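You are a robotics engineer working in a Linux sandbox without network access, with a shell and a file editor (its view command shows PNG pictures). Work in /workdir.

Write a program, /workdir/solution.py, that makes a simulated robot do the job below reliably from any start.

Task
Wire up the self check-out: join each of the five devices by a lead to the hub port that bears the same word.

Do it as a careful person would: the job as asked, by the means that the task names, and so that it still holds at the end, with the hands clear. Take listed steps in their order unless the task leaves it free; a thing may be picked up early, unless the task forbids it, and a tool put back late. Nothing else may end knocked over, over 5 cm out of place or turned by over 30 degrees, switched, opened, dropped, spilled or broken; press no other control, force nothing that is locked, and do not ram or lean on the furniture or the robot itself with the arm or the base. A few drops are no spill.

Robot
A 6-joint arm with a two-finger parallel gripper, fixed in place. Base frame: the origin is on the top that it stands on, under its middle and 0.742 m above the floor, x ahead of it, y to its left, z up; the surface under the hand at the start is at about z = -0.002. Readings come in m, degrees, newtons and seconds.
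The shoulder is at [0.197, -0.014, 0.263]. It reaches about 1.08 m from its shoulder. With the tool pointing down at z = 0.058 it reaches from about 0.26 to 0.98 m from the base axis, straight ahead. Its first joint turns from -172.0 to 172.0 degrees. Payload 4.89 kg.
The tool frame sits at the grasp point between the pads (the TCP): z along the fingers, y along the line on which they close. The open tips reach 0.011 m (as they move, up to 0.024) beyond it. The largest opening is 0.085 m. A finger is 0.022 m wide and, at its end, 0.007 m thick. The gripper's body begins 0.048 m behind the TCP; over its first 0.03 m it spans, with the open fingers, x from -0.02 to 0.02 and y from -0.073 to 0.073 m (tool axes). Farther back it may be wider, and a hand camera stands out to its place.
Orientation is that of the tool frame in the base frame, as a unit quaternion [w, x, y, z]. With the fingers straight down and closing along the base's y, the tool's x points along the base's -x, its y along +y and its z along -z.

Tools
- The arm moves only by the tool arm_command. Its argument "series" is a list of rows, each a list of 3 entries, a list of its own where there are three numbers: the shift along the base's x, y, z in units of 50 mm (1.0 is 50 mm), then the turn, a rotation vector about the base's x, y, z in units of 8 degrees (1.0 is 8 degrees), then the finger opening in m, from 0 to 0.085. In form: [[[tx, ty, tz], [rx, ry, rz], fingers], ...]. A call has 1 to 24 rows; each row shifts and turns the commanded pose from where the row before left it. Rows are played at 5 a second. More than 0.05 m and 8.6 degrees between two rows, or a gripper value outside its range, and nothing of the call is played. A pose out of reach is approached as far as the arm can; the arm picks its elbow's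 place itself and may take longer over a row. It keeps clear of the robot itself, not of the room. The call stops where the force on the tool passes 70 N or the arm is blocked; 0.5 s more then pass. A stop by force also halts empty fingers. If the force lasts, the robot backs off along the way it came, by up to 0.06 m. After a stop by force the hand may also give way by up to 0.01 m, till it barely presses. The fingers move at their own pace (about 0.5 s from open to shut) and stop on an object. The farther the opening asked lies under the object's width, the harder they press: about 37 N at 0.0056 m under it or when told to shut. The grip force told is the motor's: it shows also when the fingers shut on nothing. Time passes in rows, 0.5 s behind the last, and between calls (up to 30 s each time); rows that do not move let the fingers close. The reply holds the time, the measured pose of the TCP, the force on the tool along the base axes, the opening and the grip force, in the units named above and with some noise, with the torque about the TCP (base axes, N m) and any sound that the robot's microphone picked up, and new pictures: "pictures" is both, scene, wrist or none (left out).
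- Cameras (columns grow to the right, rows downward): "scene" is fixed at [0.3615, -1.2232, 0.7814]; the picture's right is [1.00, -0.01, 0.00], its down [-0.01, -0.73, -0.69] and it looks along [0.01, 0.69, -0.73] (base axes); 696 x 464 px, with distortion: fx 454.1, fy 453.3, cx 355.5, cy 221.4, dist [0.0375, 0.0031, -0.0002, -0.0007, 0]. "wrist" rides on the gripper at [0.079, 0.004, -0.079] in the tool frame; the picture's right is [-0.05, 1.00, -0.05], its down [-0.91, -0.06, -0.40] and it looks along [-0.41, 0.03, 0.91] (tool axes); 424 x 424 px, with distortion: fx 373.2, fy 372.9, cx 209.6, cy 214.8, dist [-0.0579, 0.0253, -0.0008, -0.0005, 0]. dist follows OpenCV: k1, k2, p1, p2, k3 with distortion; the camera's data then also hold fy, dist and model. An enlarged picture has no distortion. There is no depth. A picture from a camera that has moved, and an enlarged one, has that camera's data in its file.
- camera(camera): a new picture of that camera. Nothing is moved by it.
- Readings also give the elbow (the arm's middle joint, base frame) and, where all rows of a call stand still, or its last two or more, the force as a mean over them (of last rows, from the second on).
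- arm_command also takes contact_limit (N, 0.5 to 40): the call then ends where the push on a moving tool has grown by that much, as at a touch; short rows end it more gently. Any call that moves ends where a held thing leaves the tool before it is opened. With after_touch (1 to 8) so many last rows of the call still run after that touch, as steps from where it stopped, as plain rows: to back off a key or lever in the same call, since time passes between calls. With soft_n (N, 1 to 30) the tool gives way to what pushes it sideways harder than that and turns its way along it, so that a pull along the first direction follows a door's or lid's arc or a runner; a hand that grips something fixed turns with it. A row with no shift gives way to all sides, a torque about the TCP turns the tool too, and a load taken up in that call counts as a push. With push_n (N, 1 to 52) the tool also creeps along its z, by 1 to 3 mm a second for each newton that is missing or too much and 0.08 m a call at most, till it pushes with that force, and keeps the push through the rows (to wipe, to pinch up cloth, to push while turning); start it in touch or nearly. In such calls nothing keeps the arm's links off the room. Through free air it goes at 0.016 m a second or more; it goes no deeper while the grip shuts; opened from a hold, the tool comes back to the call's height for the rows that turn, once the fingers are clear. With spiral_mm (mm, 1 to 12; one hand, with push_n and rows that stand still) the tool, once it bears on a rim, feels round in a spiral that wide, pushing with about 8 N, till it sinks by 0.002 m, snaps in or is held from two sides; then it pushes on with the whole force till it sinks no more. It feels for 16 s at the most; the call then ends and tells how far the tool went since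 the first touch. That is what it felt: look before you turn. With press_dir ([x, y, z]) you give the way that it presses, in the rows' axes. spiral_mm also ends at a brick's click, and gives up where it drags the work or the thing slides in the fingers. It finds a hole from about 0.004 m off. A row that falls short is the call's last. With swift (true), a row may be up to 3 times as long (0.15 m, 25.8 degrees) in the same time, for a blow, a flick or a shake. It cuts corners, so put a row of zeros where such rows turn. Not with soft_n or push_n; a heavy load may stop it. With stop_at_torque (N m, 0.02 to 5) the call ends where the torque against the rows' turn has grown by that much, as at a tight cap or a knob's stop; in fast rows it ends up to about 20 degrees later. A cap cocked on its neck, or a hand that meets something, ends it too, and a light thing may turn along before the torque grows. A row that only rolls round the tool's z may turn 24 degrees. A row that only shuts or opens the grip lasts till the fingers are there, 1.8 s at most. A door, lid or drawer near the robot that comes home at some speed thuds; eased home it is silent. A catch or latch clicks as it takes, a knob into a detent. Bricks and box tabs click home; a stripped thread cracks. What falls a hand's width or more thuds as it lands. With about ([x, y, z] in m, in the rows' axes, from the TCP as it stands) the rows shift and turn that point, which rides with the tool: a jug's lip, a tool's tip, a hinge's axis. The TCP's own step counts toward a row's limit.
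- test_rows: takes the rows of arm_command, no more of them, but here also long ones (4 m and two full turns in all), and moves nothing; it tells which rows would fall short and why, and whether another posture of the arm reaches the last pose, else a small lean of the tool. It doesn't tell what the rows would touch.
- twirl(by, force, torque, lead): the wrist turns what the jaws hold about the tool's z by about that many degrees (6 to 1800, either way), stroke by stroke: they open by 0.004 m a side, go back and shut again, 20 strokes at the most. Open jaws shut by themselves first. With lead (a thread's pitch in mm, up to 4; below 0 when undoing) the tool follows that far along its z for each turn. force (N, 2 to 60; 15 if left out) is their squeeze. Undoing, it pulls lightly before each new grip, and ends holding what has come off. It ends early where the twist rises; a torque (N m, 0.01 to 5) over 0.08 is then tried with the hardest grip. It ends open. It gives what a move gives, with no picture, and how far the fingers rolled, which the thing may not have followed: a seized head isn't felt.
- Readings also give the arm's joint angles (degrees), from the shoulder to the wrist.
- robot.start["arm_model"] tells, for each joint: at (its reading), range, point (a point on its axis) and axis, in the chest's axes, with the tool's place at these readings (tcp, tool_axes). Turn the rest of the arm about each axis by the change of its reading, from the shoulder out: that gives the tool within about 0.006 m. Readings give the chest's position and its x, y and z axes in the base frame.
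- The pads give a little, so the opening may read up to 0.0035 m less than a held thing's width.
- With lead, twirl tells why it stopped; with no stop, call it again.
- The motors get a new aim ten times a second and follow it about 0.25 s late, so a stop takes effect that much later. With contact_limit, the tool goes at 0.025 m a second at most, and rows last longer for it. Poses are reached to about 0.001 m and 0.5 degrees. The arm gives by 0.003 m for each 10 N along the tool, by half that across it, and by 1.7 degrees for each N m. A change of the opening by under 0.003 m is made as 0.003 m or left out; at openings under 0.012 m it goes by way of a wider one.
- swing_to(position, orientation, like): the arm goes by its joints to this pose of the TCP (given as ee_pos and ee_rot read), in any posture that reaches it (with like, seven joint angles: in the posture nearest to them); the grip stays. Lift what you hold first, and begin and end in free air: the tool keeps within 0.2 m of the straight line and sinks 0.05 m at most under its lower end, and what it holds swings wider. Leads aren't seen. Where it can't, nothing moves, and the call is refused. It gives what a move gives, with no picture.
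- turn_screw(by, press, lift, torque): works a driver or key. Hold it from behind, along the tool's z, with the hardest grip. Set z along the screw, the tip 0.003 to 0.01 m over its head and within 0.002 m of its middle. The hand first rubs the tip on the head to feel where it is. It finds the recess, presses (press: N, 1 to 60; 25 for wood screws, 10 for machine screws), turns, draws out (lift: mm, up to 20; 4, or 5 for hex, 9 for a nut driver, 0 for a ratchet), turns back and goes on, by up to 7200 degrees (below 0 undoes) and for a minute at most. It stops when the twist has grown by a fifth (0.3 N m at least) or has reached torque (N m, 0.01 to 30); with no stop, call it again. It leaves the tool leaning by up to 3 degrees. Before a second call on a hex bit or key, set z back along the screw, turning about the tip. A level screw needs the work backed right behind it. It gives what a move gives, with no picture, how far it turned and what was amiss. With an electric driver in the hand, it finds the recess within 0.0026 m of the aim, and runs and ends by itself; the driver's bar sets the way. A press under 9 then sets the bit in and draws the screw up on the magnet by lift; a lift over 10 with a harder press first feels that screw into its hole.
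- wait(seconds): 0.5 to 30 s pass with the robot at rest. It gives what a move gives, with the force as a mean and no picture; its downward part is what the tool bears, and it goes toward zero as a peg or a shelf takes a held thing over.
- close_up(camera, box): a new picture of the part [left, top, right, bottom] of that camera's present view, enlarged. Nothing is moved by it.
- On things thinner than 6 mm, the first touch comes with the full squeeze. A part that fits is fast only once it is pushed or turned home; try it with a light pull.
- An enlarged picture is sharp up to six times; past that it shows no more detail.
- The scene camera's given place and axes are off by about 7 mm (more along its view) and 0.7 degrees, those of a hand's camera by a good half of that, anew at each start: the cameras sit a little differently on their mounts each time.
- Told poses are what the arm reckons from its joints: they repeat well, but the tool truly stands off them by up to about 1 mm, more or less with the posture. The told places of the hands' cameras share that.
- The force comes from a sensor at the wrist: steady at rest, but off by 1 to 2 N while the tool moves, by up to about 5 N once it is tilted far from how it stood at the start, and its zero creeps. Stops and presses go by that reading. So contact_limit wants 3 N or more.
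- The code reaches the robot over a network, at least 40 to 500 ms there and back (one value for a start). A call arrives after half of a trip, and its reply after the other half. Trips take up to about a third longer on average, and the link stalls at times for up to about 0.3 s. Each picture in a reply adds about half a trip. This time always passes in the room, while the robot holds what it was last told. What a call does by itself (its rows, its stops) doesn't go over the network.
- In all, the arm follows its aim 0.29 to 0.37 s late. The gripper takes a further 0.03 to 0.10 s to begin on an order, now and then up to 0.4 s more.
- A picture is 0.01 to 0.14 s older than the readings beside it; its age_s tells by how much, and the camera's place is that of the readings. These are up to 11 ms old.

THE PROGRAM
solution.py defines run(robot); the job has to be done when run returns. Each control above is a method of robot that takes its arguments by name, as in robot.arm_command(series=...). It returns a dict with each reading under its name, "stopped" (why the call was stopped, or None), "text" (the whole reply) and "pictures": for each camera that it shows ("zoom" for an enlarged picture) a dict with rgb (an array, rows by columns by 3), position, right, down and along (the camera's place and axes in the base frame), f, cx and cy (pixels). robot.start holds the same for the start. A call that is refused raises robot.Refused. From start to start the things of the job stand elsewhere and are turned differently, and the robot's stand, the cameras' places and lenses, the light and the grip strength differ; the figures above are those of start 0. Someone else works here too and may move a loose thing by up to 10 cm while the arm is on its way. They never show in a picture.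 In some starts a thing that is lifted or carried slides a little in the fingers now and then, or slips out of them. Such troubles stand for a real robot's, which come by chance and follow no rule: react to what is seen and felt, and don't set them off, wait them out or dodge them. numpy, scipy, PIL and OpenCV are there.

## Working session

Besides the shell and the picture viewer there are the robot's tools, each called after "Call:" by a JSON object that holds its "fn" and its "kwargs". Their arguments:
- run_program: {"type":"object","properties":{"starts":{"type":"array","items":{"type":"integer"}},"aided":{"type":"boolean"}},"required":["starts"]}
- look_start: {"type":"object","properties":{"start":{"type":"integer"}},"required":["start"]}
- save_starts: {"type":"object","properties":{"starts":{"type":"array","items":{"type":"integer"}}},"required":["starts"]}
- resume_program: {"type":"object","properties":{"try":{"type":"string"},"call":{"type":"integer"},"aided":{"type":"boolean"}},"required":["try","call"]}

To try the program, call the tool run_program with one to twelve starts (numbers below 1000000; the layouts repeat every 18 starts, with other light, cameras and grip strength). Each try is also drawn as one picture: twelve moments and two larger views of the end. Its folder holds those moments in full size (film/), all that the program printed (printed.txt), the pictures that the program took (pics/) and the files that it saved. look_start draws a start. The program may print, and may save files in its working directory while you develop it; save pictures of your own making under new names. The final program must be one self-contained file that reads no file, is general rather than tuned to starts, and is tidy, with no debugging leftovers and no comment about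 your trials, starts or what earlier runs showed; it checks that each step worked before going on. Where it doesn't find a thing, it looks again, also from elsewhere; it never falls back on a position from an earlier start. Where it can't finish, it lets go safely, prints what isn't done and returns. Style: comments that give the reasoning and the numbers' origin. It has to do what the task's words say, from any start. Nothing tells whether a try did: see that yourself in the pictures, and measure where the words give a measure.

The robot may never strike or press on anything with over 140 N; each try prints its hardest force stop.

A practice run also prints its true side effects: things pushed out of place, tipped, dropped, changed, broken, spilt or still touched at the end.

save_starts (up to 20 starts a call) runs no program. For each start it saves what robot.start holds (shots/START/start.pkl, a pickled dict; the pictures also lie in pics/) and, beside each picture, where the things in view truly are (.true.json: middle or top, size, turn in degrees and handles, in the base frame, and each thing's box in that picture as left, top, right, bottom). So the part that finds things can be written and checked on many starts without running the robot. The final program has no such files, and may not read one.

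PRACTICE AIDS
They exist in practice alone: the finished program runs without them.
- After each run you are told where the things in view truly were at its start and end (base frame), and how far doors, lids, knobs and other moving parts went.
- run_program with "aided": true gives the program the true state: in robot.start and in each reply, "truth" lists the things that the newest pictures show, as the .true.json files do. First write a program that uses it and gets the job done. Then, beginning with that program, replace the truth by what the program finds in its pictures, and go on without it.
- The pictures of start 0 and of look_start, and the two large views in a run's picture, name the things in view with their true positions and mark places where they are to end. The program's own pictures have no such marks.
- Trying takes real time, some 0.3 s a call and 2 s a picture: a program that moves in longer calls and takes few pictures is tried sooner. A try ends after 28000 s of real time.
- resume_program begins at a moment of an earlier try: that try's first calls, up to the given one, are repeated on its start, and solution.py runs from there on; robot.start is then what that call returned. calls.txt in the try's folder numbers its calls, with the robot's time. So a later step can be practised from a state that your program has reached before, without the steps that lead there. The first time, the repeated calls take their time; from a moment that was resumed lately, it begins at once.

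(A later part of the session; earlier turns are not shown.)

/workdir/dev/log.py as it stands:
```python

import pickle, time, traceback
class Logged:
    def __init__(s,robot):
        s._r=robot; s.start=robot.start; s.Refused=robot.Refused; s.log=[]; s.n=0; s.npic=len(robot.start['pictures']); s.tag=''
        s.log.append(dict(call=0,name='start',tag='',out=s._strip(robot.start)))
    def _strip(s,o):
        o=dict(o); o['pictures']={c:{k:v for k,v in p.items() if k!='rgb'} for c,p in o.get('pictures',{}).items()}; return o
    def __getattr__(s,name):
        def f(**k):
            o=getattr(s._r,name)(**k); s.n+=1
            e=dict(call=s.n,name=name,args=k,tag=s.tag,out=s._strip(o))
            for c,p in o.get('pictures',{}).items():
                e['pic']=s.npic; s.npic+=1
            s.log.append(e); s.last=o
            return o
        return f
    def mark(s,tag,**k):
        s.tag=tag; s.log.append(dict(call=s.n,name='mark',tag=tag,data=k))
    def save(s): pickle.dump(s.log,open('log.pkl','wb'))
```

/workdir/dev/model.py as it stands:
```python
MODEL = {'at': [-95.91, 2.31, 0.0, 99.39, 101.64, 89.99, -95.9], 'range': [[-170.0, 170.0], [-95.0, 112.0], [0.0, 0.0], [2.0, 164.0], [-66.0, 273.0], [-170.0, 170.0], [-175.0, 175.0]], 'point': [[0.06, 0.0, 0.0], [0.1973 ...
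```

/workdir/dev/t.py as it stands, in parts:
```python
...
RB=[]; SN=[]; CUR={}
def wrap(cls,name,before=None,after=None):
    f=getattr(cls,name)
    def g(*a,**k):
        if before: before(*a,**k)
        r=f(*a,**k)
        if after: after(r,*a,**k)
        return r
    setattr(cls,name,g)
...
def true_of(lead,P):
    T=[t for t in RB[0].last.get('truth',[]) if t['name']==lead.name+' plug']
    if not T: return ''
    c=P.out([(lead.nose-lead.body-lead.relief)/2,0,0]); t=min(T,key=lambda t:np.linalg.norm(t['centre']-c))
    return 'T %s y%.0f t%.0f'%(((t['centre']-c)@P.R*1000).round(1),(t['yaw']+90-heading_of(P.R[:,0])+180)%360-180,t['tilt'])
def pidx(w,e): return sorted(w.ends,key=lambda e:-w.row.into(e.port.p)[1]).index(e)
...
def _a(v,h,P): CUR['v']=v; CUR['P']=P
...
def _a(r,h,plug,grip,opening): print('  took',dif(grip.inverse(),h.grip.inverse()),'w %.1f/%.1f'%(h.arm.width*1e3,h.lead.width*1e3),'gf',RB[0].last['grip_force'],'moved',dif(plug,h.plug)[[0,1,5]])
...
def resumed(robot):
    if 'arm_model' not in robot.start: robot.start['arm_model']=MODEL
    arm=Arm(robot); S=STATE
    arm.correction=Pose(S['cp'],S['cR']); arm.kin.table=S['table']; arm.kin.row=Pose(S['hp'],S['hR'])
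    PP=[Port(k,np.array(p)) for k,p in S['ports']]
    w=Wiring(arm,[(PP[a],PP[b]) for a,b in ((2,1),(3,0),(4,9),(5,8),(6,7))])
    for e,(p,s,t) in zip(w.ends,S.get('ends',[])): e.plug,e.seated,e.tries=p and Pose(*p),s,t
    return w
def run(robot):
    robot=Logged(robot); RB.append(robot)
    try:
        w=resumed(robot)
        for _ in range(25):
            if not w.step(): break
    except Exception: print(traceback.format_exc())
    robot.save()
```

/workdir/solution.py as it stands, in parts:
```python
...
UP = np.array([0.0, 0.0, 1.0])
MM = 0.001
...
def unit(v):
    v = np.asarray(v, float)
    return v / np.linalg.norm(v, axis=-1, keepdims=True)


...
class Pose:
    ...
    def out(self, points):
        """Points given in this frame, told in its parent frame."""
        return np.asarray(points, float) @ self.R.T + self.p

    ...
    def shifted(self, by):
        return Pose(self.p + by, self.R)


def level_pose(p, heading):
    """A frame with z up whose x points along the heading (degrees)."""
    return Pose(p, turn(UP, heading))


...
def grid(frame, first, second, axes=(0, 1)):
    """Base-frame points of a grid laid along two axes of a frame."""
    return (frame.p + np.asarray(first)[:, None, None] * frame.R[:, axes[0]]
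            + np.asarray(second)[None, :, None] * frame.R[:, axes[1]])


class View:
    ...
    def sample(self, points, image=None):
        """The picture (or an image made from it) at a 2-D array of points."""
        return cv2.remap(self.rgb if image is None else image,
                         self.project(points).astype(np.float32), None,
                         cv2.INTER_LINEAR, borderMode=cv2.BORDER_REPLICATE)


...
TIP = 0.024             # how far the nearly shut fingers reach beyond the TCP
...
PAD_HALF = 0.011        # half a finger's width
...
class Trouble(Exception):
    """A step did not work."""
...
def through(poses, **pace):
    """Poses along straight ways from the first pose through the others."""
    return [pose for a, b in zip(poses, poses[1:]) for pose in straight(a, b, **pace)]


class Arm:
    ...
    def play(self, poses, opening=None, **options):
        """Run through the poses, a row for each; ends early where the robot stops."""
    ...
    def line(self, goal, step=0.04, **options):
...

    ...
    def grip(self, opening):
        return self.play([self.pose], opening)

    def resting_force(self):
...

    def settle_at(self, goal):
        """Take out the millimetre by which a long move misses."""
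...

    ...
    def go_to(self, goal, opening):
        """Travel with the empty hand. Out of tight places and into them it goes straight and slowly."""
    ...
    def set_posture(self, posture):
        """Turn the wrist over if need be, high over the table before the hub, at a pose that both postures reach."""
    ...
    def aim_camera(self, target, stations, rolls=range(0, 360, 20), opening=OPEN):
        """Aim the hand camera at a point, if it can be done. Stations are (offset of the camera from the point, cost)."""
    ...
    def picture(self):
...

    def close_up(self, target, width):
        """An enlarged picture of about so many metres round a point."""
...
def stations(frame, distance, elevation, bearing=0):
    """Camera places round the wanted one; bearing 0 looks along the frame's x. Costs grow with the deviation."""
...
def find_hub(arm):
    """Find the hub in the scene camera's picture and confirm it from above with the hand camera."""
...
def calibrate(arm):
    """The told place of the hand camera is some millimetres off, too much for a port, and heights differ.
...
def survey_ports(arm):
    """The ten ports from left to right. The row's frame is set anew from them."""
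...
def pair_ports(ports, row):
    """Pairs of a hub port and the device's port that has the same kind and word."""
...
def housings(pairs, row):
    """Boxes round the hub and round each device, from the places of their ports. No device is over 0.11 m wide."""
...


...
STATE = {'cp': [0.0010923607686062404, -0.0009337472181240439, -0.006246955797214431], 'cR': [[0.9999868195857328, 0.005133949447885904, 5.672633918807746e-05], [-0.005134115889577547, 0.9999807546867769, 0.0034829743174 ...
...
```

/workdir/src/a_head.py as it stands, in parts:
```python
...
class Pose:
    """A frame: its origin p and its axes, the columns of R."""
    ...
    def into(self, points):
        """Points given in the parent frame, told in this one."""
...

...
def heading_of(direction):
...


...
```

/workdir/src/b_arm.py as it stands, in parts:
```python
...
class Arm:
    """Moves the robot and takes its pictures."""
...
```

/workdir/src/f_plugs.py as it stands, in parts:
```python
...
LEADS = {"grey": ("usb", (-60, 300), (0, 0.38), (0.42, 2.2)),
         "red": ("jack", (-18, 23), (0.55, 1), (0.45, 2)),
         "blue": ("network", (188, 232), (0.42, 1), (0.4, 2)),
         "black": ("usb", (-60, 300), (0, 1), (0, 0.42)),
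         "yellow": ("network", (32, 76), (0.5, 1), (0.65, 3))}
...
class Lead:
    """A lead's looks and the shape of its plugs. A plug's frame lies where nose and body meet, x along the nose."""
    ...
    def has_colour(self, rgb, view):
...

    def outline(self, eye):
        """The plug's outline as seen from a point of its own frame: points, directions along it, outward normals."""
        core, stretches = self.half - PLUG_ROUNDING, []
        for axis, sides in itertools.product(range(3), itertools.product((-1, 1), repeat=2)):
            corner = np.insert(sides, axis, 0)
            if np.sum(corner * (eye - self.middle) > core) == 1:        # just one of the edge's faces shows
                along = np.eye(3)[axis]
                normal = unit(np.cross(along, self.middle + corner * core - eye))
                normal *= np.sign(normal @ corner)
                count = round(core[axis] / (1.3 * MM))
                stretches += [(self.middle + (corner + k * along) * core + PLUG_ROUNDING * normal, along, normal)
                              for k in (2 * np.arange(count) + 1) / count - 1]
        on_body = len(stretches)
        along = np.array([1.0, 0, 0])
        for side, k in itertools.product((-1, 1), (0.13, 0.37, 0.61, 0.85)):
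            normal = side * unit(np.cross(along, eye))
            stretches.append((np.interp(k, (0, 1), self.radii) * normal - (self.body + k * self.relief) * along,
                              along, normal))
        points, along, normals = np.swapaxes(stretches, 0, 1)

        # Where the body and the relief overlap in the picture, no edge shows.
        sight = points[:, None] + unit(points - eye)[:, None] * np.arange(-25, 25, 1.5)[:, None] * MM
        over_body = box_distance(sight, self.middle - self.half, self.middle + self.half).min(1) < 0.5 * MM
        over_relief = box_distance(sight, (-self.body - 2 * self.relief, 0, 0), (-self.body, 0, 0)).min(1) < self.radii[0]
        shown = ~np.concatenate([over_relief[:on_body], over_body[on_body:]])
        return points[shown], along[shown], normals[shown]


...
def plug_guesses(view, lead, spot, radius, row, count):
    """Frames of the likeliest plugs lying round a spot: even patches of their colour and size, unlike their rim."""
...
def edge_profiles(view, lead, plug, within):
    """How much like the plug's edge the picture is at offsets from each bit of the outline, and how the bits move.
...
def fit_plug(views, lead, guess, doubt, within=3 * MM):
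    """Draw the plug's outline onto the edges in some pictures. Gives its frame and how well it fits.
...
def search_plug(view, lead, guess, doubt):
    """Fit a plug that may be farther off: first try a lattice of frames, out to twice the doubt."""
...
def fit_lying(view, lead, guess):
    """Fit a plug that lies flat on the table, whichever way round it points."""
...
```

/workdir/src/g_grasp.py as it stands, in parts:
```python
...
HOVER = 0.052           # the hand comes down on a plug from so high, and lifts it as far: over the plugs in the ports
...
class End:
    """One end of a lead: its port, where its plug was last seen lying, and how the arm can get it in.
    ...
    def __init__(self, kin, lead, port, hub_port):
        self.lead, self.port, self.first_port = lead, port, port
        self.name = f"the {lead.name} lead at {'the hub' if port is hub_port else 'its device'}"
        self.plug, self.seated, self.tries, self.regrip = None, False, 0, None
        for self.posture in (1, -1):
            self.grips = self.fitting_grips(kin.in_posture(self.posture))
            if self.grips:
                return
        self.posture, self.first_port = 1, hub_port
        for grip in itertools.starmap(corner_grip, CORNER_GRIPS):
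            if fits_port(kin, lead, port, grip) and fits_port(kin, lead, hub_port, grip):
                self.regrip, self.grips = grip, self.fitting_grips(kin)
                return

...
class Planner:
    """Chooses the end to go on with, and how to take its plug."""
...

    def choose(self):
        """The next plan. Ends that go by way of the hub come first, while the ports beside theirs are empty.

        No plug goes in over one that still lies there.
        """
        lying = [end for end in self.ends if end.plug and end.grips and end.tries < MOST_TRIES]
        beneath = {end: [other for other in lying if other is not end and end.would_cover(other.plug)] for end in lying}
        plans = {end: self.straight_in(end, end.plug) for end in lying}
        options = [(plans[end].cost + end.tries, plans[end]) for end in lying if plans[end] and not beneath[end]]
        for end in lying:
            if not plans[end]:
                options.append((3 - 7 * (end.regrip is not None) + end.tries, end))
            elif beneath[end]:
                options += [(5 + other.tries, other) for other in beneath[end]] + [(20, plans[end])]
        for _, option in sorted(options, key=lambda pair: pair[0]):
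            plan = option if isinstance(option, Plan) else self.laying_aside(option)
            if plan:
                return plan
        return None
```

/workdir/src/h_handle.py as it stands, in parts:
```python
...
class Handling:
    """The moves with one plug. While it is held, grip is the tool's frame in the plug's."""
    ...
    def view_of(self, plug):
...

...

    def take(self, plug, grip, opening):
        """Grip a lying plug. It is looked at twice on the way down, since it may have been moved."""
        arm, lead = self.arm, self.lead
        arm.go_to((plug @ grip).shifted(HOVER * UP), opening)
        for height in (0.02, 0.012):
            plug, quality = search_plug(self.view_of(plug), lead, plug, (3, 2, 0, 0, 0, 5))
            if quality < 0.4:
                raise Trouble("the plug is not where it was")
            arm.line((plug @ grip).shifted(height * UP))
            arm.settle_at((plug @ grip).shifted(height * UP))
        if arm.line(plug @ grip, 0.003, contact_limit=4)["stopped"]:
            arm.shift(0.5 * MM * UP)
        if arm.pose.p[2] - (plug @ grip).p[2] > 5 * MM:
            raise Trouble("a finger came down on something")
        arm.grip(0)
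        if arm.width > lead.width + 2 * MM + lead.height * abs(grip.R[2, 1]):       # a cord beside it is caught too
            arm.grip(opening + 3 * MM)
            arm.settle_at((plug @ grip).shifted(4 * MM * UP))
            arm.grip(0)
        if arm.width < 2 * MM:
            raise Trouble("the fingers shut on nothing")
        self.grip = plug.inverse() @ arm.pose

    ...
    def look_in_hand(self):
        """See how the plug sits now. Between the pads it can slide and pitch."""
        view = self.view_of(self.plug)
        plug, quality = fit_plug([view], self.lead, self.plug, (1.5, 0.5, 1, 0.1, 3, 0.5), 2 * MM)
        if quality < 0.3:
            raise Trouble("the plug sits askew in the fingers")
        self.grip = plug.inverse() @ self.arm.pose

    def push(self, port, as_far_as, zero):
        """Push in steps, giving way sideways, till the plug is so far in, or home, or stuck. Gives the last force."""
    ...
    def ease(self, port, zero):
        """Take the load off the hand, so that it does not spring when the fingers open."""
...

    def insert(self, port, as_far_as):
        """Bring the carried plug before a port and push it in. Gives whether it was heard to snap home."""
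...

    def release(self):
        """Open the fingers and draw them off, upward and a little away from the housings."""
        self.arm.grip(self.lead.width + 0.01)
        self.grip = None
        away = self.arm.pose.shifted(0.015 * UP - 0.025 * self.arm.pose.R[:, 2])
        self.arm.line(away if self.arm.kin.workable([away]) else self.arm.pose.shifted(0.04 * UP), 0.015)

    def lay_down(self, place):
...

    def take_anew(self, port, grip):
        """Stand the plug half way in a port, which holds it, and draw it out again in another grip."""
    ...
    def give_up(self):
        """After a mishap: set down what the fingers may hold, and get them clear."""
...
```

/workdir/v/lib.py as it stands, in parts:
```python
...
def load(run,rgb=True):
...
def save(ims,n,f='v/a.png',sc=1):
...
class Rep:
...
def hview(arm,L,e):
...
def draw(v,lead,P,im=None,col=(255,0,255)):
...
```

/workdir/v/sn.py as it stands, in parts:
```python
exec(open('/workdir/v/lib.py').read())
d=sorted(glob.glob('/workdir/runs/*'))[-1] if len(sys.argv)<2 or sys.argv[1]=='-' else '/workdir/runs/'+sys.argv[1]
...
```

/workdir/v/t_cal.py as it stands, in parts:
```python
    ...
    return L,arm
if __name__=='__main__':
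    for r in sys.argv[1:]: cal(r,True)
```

```bash
cd /workdir; head -42 runs/018_start16/printed.txt | cut -c1-230; cat > v/hv.py <<'E'
exec(open('/workdir/v/lib.py').read())
def run_arm(run):
    L=load(run); S=[e for e in L if e['name']=='mark' and e['tag']=='state'][0]['data']['state']
    if 'arm_model' not in L[0]['out']:
        d={}; exec(open('/workdir/dev/model.py').read(),d); L[0]['out']['arm_model']=d['MODEL']
    arm=Arm(Rep(L)); arm.correction=Pose(S['cp'],S['cR']); arm.kin.table=S['table']; arm.kin.row=Pose(S['hp'],S['hR'])
    ports=[Pose(p,S['hR']) for k,p in S['ports']]; sc=np.linalg.norm(ports[2].p-ports[6].p)/0.192
    return L,arm,ports,sc
def marked_views(run,tag='view'):
    L,arm,ports,sc=run_arm(run)
    for i,e in enumerate(L):
        if e['name']=='mark' and e['tag']==tag:
            yield e,hview(arm,L,L[i+1]),Lead(e['data']['lead'],sc),Pose(*e['data']['P']),L[i+1]['out'].get('truth',[]),arm
if __name__=='__main__' and sys.argv[0].endswith('hv.py'):
    lo,hi=int(sys.argv[2]),int(sys.argv[3]); ims=[]
    for e,v,lead,P,T,arm in marked_views(sys.argv[1]):
        if lo<=e['call']<=hi and (len(sys.argv)<5 or e['data']['held']):
            im=draw(v,lead,P); cv2.putText(im,str(e['call']),(5,20),0,0.7,(255,255,255),2); ims.append(im)
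    save(ims,4,sc=0.75)
E
python3 v/hv.py 018_start16 0 490 h
```

```text
== [29] 2 grey (25, 0) o8 post 1 at [-66.  51.  24.] 
  took [-0.3  0.4 -0.2  0.2 -0.1 -0.1] w 17.7/17.8 gf 43.9 moved [ 3.9 -0.1 -0.4]
  hand [-1.1 -0.1 -0.7 -0.   0.5  0. ] q 0.78 w 17.7 T [-2.6 -0.2  0.4] y1 t90
  push  -5.4:1 -4.0:3(0,-2) -3.6:6(2,-2) -2.5:7(2,-0) -1.6:9 -0.2:9 1.1:9 1.9:10* 3.0:12 | yz [-0.2 -1.2]
== [66] 1 grey (25, 0) o8 post 1 at [-102.   42.   56.] 
  took [-0.2 -0.4  0.3  0.1 -0.4 -0.4] w 17.7/17.8 gf 44.1 moved [ 0.4 -0.   0. ]
  hand [ 0.1  0.1  1.   0.  -2.7 -0.1] q 0.77 w 17.7 T [-1.1 -0.1 -0.2] y1 t90
  push  -6.3:2 -5.6:3 -5.0:6 -4.3:8 -4.3:10 -2.6:10 -2.4:15 -0.6:12 1.4:11* 1.5:14 | yz [-0.2 -0.6]
== [104] 6 red (25, 0) o8 post 1 at [-144.  -45.   44.] 
  took [ 0.5  0.2 -0.8 -0.1  0.1 -0. ] w 11.7/11.6 gf 44.3 moved [0.5 0.  0.1]
the red lead at the hub: the plug sits askew in the fingers
== [134] 7 red (25, 0) o8 post 1 at [-39.  10.   2.] 
  took [ 0.4 -0.1  0.4  0.1 -0.3  0. ] w 11.7/11.6 gf 44.0 moved [-0.3 -0.1 -0. ]
the red lead at its device: the plug sits askew in the fingers
== [161] 5 blue (25, 0) o8 post 1 at [-63.  39.   2.] 
  took [ 0.7 -0.5 -0.5 -0.2  0.3 -0. ] w 15.6/15.7 gf 44.3 moved [ 0.5 -0.1 -0.2]
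  hand [-0.3 -0.   0.7  0.  -2.6 -0. ] q 0.89 w 15.6 T [ 0.   0.3 -0.7] y-0 t92
  push  -11.8:2 -10.4:4(-4,3) -9.1:5(-3,3) -7.3:3 -6.7:4 -5.7:8(-2,2) -5.2:10 -4.6:11 -3.2:10 -1.5:10 -0.3:11(1,2)* 0.3:15(-2,2) | yz [-0.7  0.3]
== [201] 8 blue (25, 0) o8 post 1 at [-60.  37. -18.] 
  took [ 0.6  0.3 -0.2 -0.1  0.1  0.1] w 15.6/15.7 gf 44.0 moved [0.7 0.4 0.7]
  hand [ 0.3  0.   0.3 -0.  -0.2  0. ] q 0.76 w 15.6 T [-1.3 -0.7  0.5] y-0 t90
  push  -8.8:3 -7.8:4 -5.8:4 -4.8:6 -4.4:8 -3.8:10 -2.1:11 -1.3:13 0.5:10* 1.2:13 | yz [ 0.1 -0.2]
== [242] 0 black (25, 0) o8 post 1 at [ -39. -320.   -6.] 
  took [-0.5  0.3 -0.5 -0.   0.3  0.3] w 17.7/17.8 gf 44.1 moved [ 3.  -0.6 -0.8]
  hand [-1.1 -0.  -1.   0.  -0.1 -0. ] q 0.87 w 17.7 T [-2.2 -0.6  0.8] y-1 t90
  push  -6.5:3(1,-2) -5.1:5 -4.6:7 -3.8:8 -3.3:9 -2.3:11 0.2:9* 1.8:10 | yz [ 0.1 -0.6]
== [279] 4 yellow (25, 0) o8 post 1 at [-100.   26.    8.] 
  took [-0.1  0.2  0.3  0.1  0.1 -0.2] w 15.6/15.7 gf 43.7 moved [ 1.4 -0.1  0.1]
  hand [-0.2 -0.   0.7  0.  -2.4 -0. ] q 0.89 w 15.6 T [-0.5 -0.3 -0.5] y1 t92
  push  -9.9:2 -8.9:3 -7.0:3 -6.1:5(-2,3) -5.4:7 -4.8:10 -4.0:10 -2.2:10 -1.4:12* 0.0:12 | yz [-0.1  0.6]
== [335] 3 black (25, 0) o8 post 1 at [-124.  347.    5.] 
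  took [ 0.  -0.1 -0.   0.1 -0.1 -0.1] w 17.7/17.8 gf 43.3 moved [ 0.1 -0.9 -1.2]
  hand [ 0.2 -0.  -0.  -0.   0.4  0. ] q 0.66 w 17.7 T [-0.3 -0.3 -0.2] y-0 t90
  push  -7.0:3 -6.2:4 -5.2:6 -5.2:10(-2,1) -3.6:10 -3.6:12 -2.2:13 0.8:9* 0.8:15 | yz [-0.7 -0.5]
== [370] 9 yellow (15, 0) o8 post 1 at [-50.  42.  38.] 
  took [ 0.4  0.  -0.8  0.1  0.4 -0.1] w 15.6/15.7 gf 44.0 moved [-0.1 -0.1  0.7]
  hand [-0.4  0.1 -0.4 -0.   0.6 -0. ] q 0.74 w 15.6 T [-0.1  0.1  0.2] y-0 t91
  push  -10.6:1 -10.1:2(0,-2) -8.8:4 -6.8:4 -5.9:6 -4.8:9 -4.3:10 -3.0:11 -1.3:9 -0.2:10* 0.1:15(-0,3) | yz [-0.5 -0.7]
== [407] 6 red (25, 0) o8 post 1 at [-31.  -5.   1.] 
  took [ 0.1 -0.1  0.6  0.   0.1  0.2] w 11.7/11.6 gf 43.4 moved [ 0.6 -0.1 -0.2]
the red lead at the hub: the plug sits askew in the fingers
== [434] 7 red (25, 0) o8 post 1 at [-26.   3.  -1.] 
```

View /workdir/v/a.png

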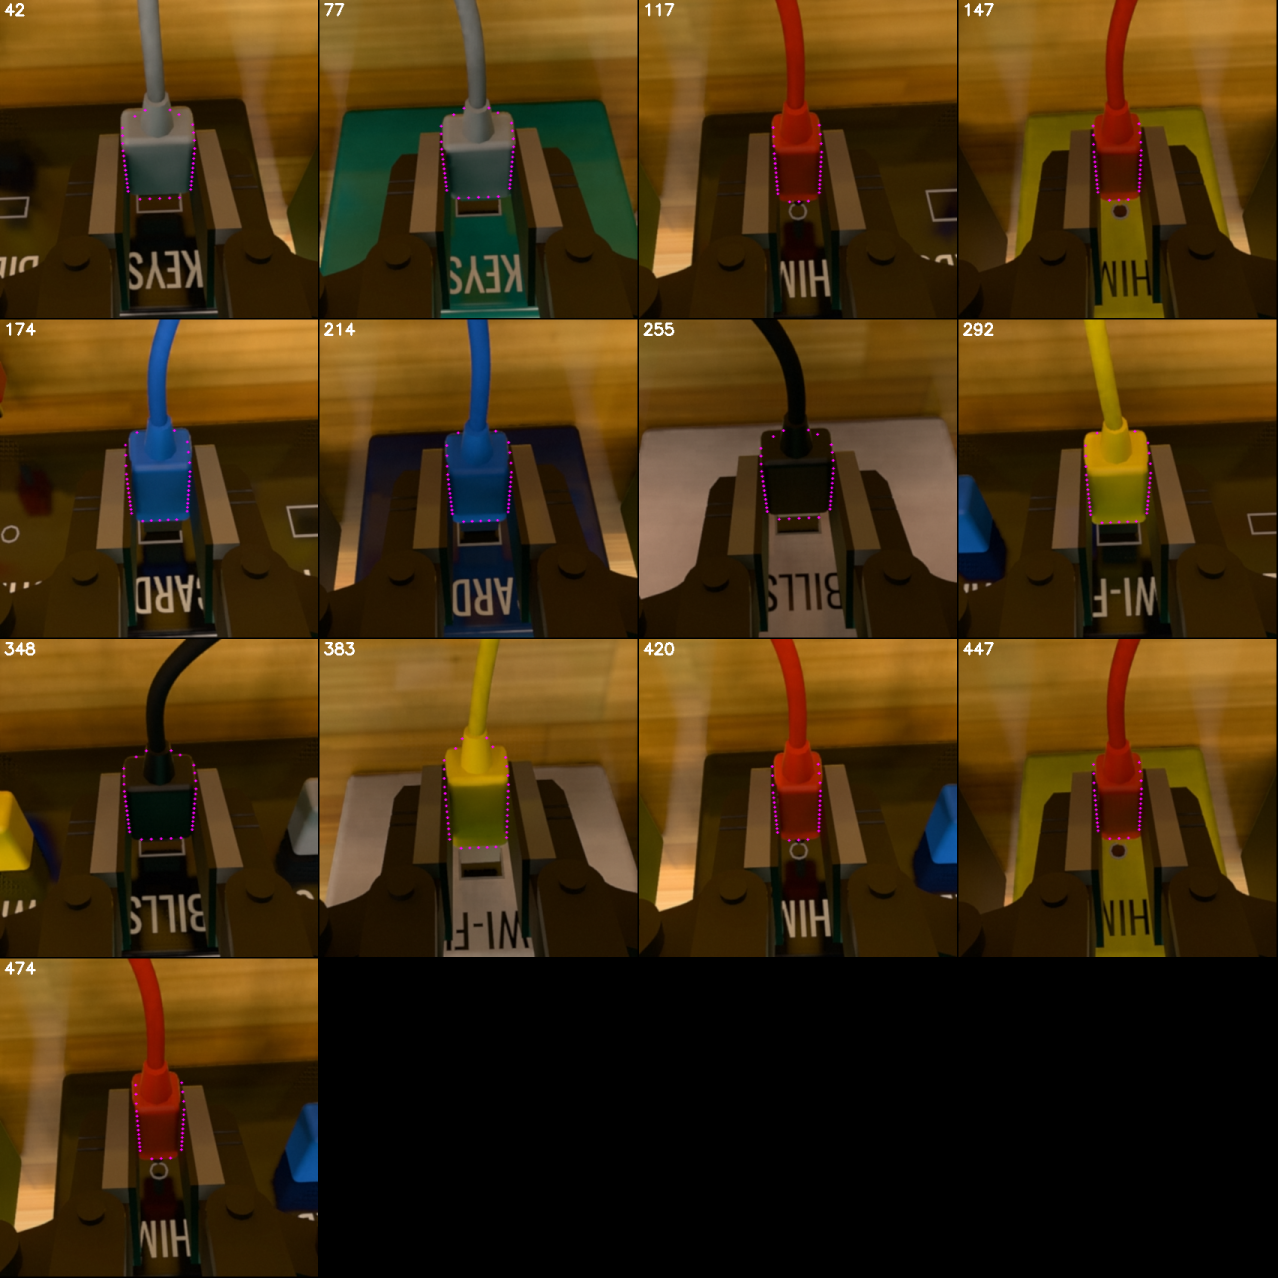

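```bash
cd /workdir; cat > v/lk.py <<'E'
exec(open('/workdir/v/hv.py').read())
L,arm,ports,sc=run_arm(sys.argv[1]); row=arm.kin.row; lo,hi=int(sys.argv[2]),int(sys.argv[3])
names=[n for n in LEADS for _ in (0,1)]; last=None; ims=[]
for i,e in enumerate(L):
    if not lo<=e['call']<=hi: continue
    if e['name']=='mark' and 'state' in e['data']:
        s=' '.join(n[:3]+(':in' if st else ':-' if p is None else '%s'%np.r_[row.into(p[0])[:2]*1000,heading_of(row.R.T@np.array(p[1])[:,0])].round().astype(int).tolist()).replace(' ','') for n,(p,st,t) in zip(names,e['data']['state']['ends']))
        if s!=last: print(e['call'],e['tag'],s)
        last=s
    if 'pic' in e and e['tag']=='look':
        im=hview(arm,L,e).rgb.astype(np.uint8).copy(); cv2.putText(im,str(e['call']),(5,25),0,0.9,(255,255,255),2); ims.append(im)
if ims: save(ims,6,sc=0.5)
E
python3 v/lk.py 018_start16 0 29
```

```text
1 state gre:- gre:- red:- red:- blu:- blu:- bla:- bla:- yel:- yel:-
8 look gre[-66,151,23] gre[-106,259,27] red:- red:- blu[-63,-8,2] blu:- bla[-38,36,-6] bla:- yel[-99,28,8] yel:-
16 look gre[-66,151,23] gre[-106,259,27] red[-145,-142,45] red[-93,-165,74] blu[-64,-7,3] blu[-60,-263,-21] bla[-39,37,-5] bla:- yel[-99,29,9] yel:-
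20 look gre[-66,151,23] gre[-107,258,25] red[-145,-142,45] red[-93,-165,74] blu[-64,-7,3] blu[-60,-263,-21] bla[-123,402,47] bla[-123,402,47] yel[-99,29,9] yel:-
25 look gre[-66,151,23] gre[-107,258,25] red[-145,-142,45] red[-93,-165,74] blu[-64,-7,3] blu[-59,-263,-21] bla[-123,402,47] bla[-123,402,47] yel[-99,29,9] yel[-50,-375,38]
```

View /workdir/v/a.png

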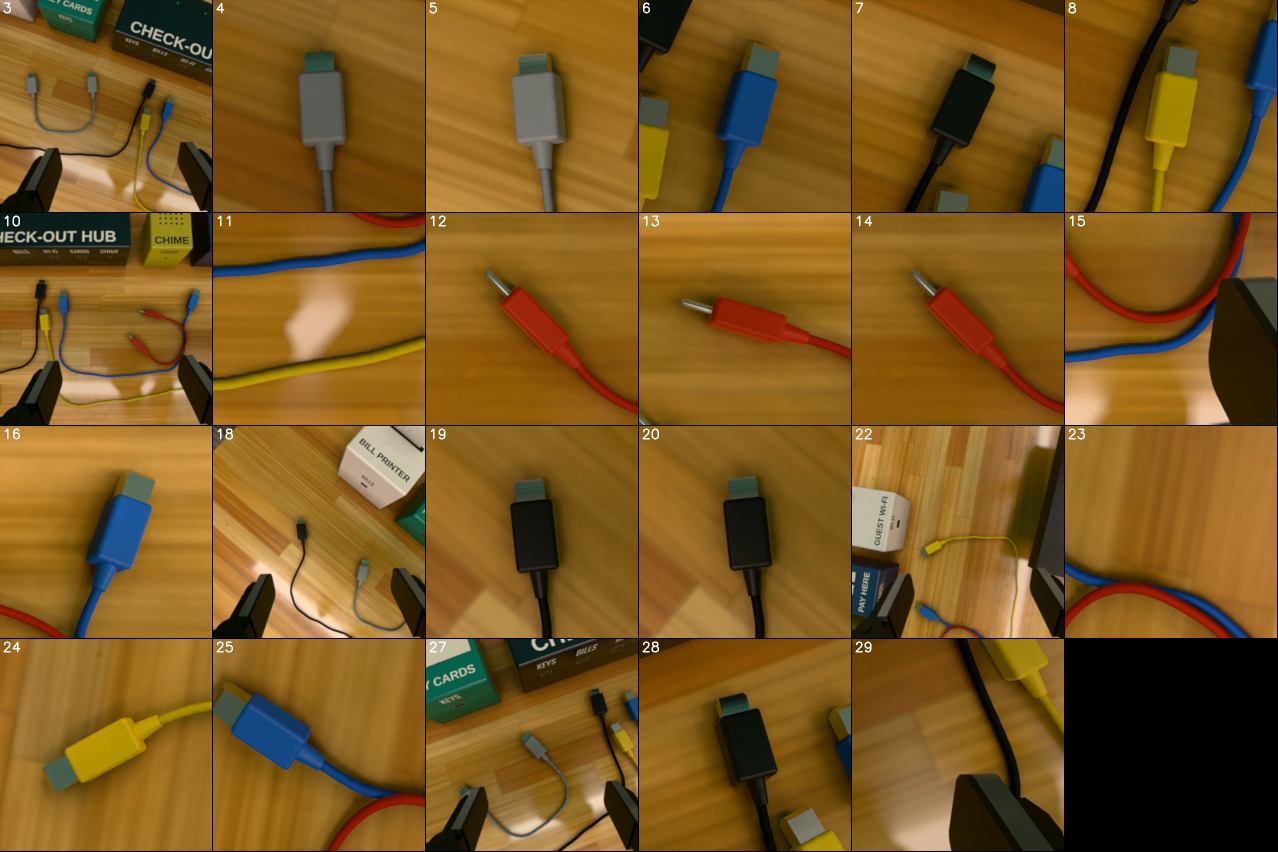

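```bash
cd /workdir; python3 - <<'E'
s=open('src/h_handle.py').read()
a=s.index('    def take(self'); b=s.index('        if arm.line(plug @ grip, 0.003')
s=s[:a]+'''    def take(self, plug, grip, opening):
        """Grip a lying plug. It is looked at again just over it, since it may have been moved meanwhile."""
        arm, lead = self.arm, self.lead
        arm.go_to((plug @ grip).shifted(HOVER * UP), opening)
        arm.play(through([arm.pose] + [(plug @ grip).shifted(0.025 * UP)] * 2, step=0.015))
        # From behind, the camera tells well where the plug lies sideways, but not lengthwise.
        plug, quality = fit_plug([self.view_of(plug)], lead, plug, (0.15, 1.5, 0, 0, 0, 1), 2 * MM)
        if quality < 0.35:
            raise Trouble("the plug is not where it was")
        arm.settle_at((plug @ grip).shifted(0.014 * UP))
'''+s[b:]
s=s.replace('''        plug, quality = fit_plug([view], self.lead, self.plug, (1.5, 0.5, 1, 0.1, 3, 0.5), 2 * MM)
        if quality < 0.3:
''','''        plug, _ = fit_plug([view], self.lead, self.plug, (1.5, 0.5, 1, 0.1, 3, 0.5), 2 * MM)
        if edge_profiles(view, self.lead, plug, 0.4 * MM)[1].max(1).sum() < 1:
''')
s=s.replace('''    def release(self):''','''    def gap(self, port):
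        """How far the plug's shoulder stands off the housing, as the camera sees it from where it is; None for no plug."""
        view = self.view_of(port)
        plug, quality = search_plug(view, self.lead, port @ Pose([-0.004, 0, 0]), (4, 0.9, 0.1, 0, 0.1, 0.1))
        return -port.into(plug.p)[0] if quality > 0.35 and self.lead.shows_at(plug, view) else None

    def press_home(self, port):
        """Push on the plug's back, with the fingers round its relief: a stiff port wants more than the pads' friction."""
        arm, lead = self.arm, self.lead
        rot = port.R.T @ arm.pose.R
        arm.grip(lead.width + 0.01)
        self.grip = Pose([-lead.body, 0, 0] - rot @ (-PAD_HALF, 0, TIP), rot)
        arm.settle_at(port @ Pose([2 * MM - lead.nose, 0, 0]) @ self.grip)
        arm.grip(2 * lead.radii[0] - 1 * MM)
        zero = arm.resting_force()
        self.push(port, 3 * MM, zero)
        self.ease(port, zero)

    def release(self):''')
open('src/h_handle.py','w').write(s)
s=open('src/f_plugs.py').read()
s=s.replace('''    def outline(self, eye):''','''    def shows_at(self, plug, view):
        """Has a good part of the top of a plug with this frame the lead's colour?"""
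        top = grid(plug @ Pose(self.middle + self.half * UP), *np.outer(self.half[:2], np.linspace(-0.7, 0.7, 7)))
        return self.has_colour(view.sample(top), view).mean() > 0.3

    def outline(self, eye):''')
open('src/f_plugs.py','w').write(s)
s=open('src/g_grasp.py').read()
s=s.replace('''        self.plug, self.seated, self.tries, self.regrip = None, False, 0, None
''','''        self.plug, self.seated, self.regrip = None, False, None
        self.tries = self.looks = 0
''')
open('src/g_grasp.py','w').write(s)
E
cat > src/i_main.py <<'E'


# ---------------------------------------------------------------- the job

# Looks for a lost plug, round the table before its port: (ahead, aside, distance, elevation, bearing).
SEARCH = [(ahead, aside, *station) for ahead, *station in (
    (-0.11, 0.33, 85, 0), (-0.07, 0.25, 50, 0), (-0.24, 0.3, 65, 180), (-0.12, 0.26, 50, 90), (-0.12, 0.26, 50, -90))
    for aside in (0, -0.15, 0.15)]


class Wiring:
    """Keeps track of the ten plugs and works till all are in their ports."""

    def __init__(self, arm, pairs):
        self.arm, self.row = arm, arm.kin.row
        arm.kin.housings = housings(pairs, self.row)
        scale = np.ptp(self.row.into([on_hub.p for on_hub, _ in pairs])[:, 1]) / 0.192      # all sizes vary together
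        pairs = sorted(pairs, key=lambda pair: np.linalg.norm(pair[0].p - pair[1].p))
        self.leads, self.ends = [Lead(name, scale) for name in LEADS], []
        for lead in self.leads:         # of two leads of a kind, the shorter gets the nearer device
            pair = next((pair for pair in pairs if pair[0].kind == lead.kind), None)
            if pair is None:
                raise Trouble(f"no ports fit the {lead.name} lead")
            pairs.remove(pair)
            frames = [Pose(port.p, self.row.R) for port in pair]
            self.ends += [End(arm.kin, lead, frame, frames[0]) for frame in frames]
        self.planner = Planner(arm.kin, self.ends)

    def plugs_in(self, view, lead, spot, radius):
        """The lying plugs of a lead that a picture shows, the plainest first. New ones are checked enlarged."""
        ends, found = [end for end in self.ends if end.lead is lead], []
        fits = [fit_lying(view, lead, guess) for guess in plug_guesses(view, lead, spot, radius, self.row, 5)]
        for plug, quality in sorted(fits, key=lambda fit: -fit[1]):
            sight = unit(plug.out(lead.middle) - view.pose.p)
            in_port = any(np.linalg.norm(np.cross(end.port.out(lead.middle) - view.pose.p, sight)) < 0.015
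                          for end in ends if end.seated)
            if quality < 0.55 or in_port or lead.apart(plug, found) < 0.012:
                continue
            if lead.apart(plug, [end.plug for end in ends]) > 2 * MM or np.linalg.norm(plug.p - spot) < 0.03:
                close = self.arm.close_up(plug.out(lead.middle), 0.088)
                plug, quality = fit_lying(close, lead, plug)
                if quality < 0.47 or not lead.shows_at(plug, close) or lead.apart(plug, found) < 0.012:
                    continue
            found.append(plug)
            if len(found) == sum(not end.seated for end in ends):
                break
        return found

    def look_at(self, spot, distance, elevation=85, bearing=0):
        """Look at a part of the table and bring what is known of the lying plugs up to date."""
        self.arm.set_posture(1)
        if not self.arm.aim_camera(spot, stations(self.row, distance, elevation, bearing)):
            return
        view = self.arm.picture()
        for lead in self.leads:
            ends = [end for end in self.ends if end.lead is lead and not end.seated]
            if not ends:
                continue
            plugs = self.plugs_in(view, lead, spot, 0.6 * distance)
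            plugs += [end.plug for end in ends
                      if end.plug and np.linalg.norm(end.plug.p - spot) > 0.03 and lead.apart(end.plug, plugs) > 0.02]
            plugs = plugs[:len(ends)]
            for end in ends:
                end.plug = None
            apart = [[np.sum((end.port.p - plug.p) ** 2) for plug in plugs] for end in ends]
            for a, b in zip(*optimize.linear_sum_assignment(apart)):        # this way no lead crosses itself
                ends[a].plug = plugs[b]

    def search(self):
        """Look for the plugs whose places are not known."""
        for end in self.ends:
            while not (end.seated or end.plug) and end.looks < len(SEARCH):
                ahead, aside, *station = SEARCH[end.looks]
                end.looks += 1
                self.look_at(self.row.out([ahead, self.row.into(end.port.p)[1] + aside, 0]), *station)

    def carry_out(self, plan):
        end, hand = plan.end, Handling(self.arm, plan.end.lead)
        end.tries, end.looks = end.tries + 1, 0
        try:
            self.arm.set_posture(plan.posture)
            hand.take(end.plug, plan.grip, plan.opening)
            if plan.resting_place:
                hand.lay_down(plan.resting_place)
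                end.plug = plan.resting_place
                return
            if end.regrip:
                hand.take_anew(end.first_port, end.regrip)
            if not hand.insert(end.port, 3 * MM):
                hand.press_home(end.port)
            hand.release()
            end.plug, end.seated = None, hand.gap(end.port) is not None
        except Trouble as trouble:
            print(f"{end.name}: {trouble}")
            if hand.grip:
                end.plug = level_pose([*hand.plug.p[:2], end.plug.p[2]], heading_of(hand.plug.R[:, 0]))
            hand.give_up()

    def step(self):
        """Get on with one plug. Gives False when there is nothing that can be done."""
        self.search()
        plan = self.planner.choose()
        if plan:
            spot = plan.end.plug.out(plan.end.lead.middle)
            self.look_at(spot, 0.24)            # cords drag plugs about, so the plan is made anew from a fresh look
            plan = self.planner.choose(plan.end)
            if plan and np.linalg.norm(plan.end.plug.p - spot) < 0.03:
                self.carry_out(plan)
            return True
        return False

    def inspect(self, end):
        """Look at a plug in its port from above."""
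        if self.arm.aim_camera(end.port.out(end.lead.middle), stations(self.row, 0.22, 70)):
            return Handling(self.arm, end.lead).gap(end.port)
E
python3 - <<'E'
s=open('/workdir/src/g_grasp.py').read()
s=s.replace("def choose(self):","def choose(self, favourite=None):").replace("(plans[end].cost + end.tries, plans[end]) for end in lying if plans[end] and not beneath[end]]","(plans[end].cost + end.tries - (end is favourite), plans[end])\n                   for end in lying if plans[end] and not beneath[end]]")
open('/workdir/src/g_grasp.py','w').write(s)
s=open('/workdir/dev/t.py').read()
a=s.index('def run(robot)')
s=s[:a]+'''def _a(r,h,port): print('  gap',r and round(r*1000,1),true_of(h.lead,port))
wrap(Handling,'gap',None,_a)
wrap(Handling,'press_home',lambda *a:print('  PRESS HOME'))
def run(robot):
    robot=Logged(robot); RB.append(robot)
    try:
        if STATE: w=resumed(robot)
        else:
            arm=Arm(robot); find_hub(arm); robot.mark('cal'); calibrate(arm); robot.mark('survey'); w=Wiring(arm,pair_ports(survey_ports(arm),arm.kin.row))
        for _ in range(STEPS):
            if not w.step(): break
        robot.mark('final')
        w.arm.set_posture(1)
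        for e in sorted(w.ends,key=lambda e:pidx(w,e)):
            if e.seated: w.inspect(e)
    except Exception: print(traceback.format_exc())
    robot.save()
    print(' '*2000)
STEPS=22
'''
open('/workdir/dev/t.py','w').write(s)
E
cat > dev/mf.sh <<'E'
#!/bin/bash
cd /workdir; (cat src/*.py dev/log.py; echo "STATE=None"; cat dev/t.py) > solution.py; python3 -c "import solution"
E
chmod +x dev/mf.sh; dev/mf.sh
```

```text
(no output)
```

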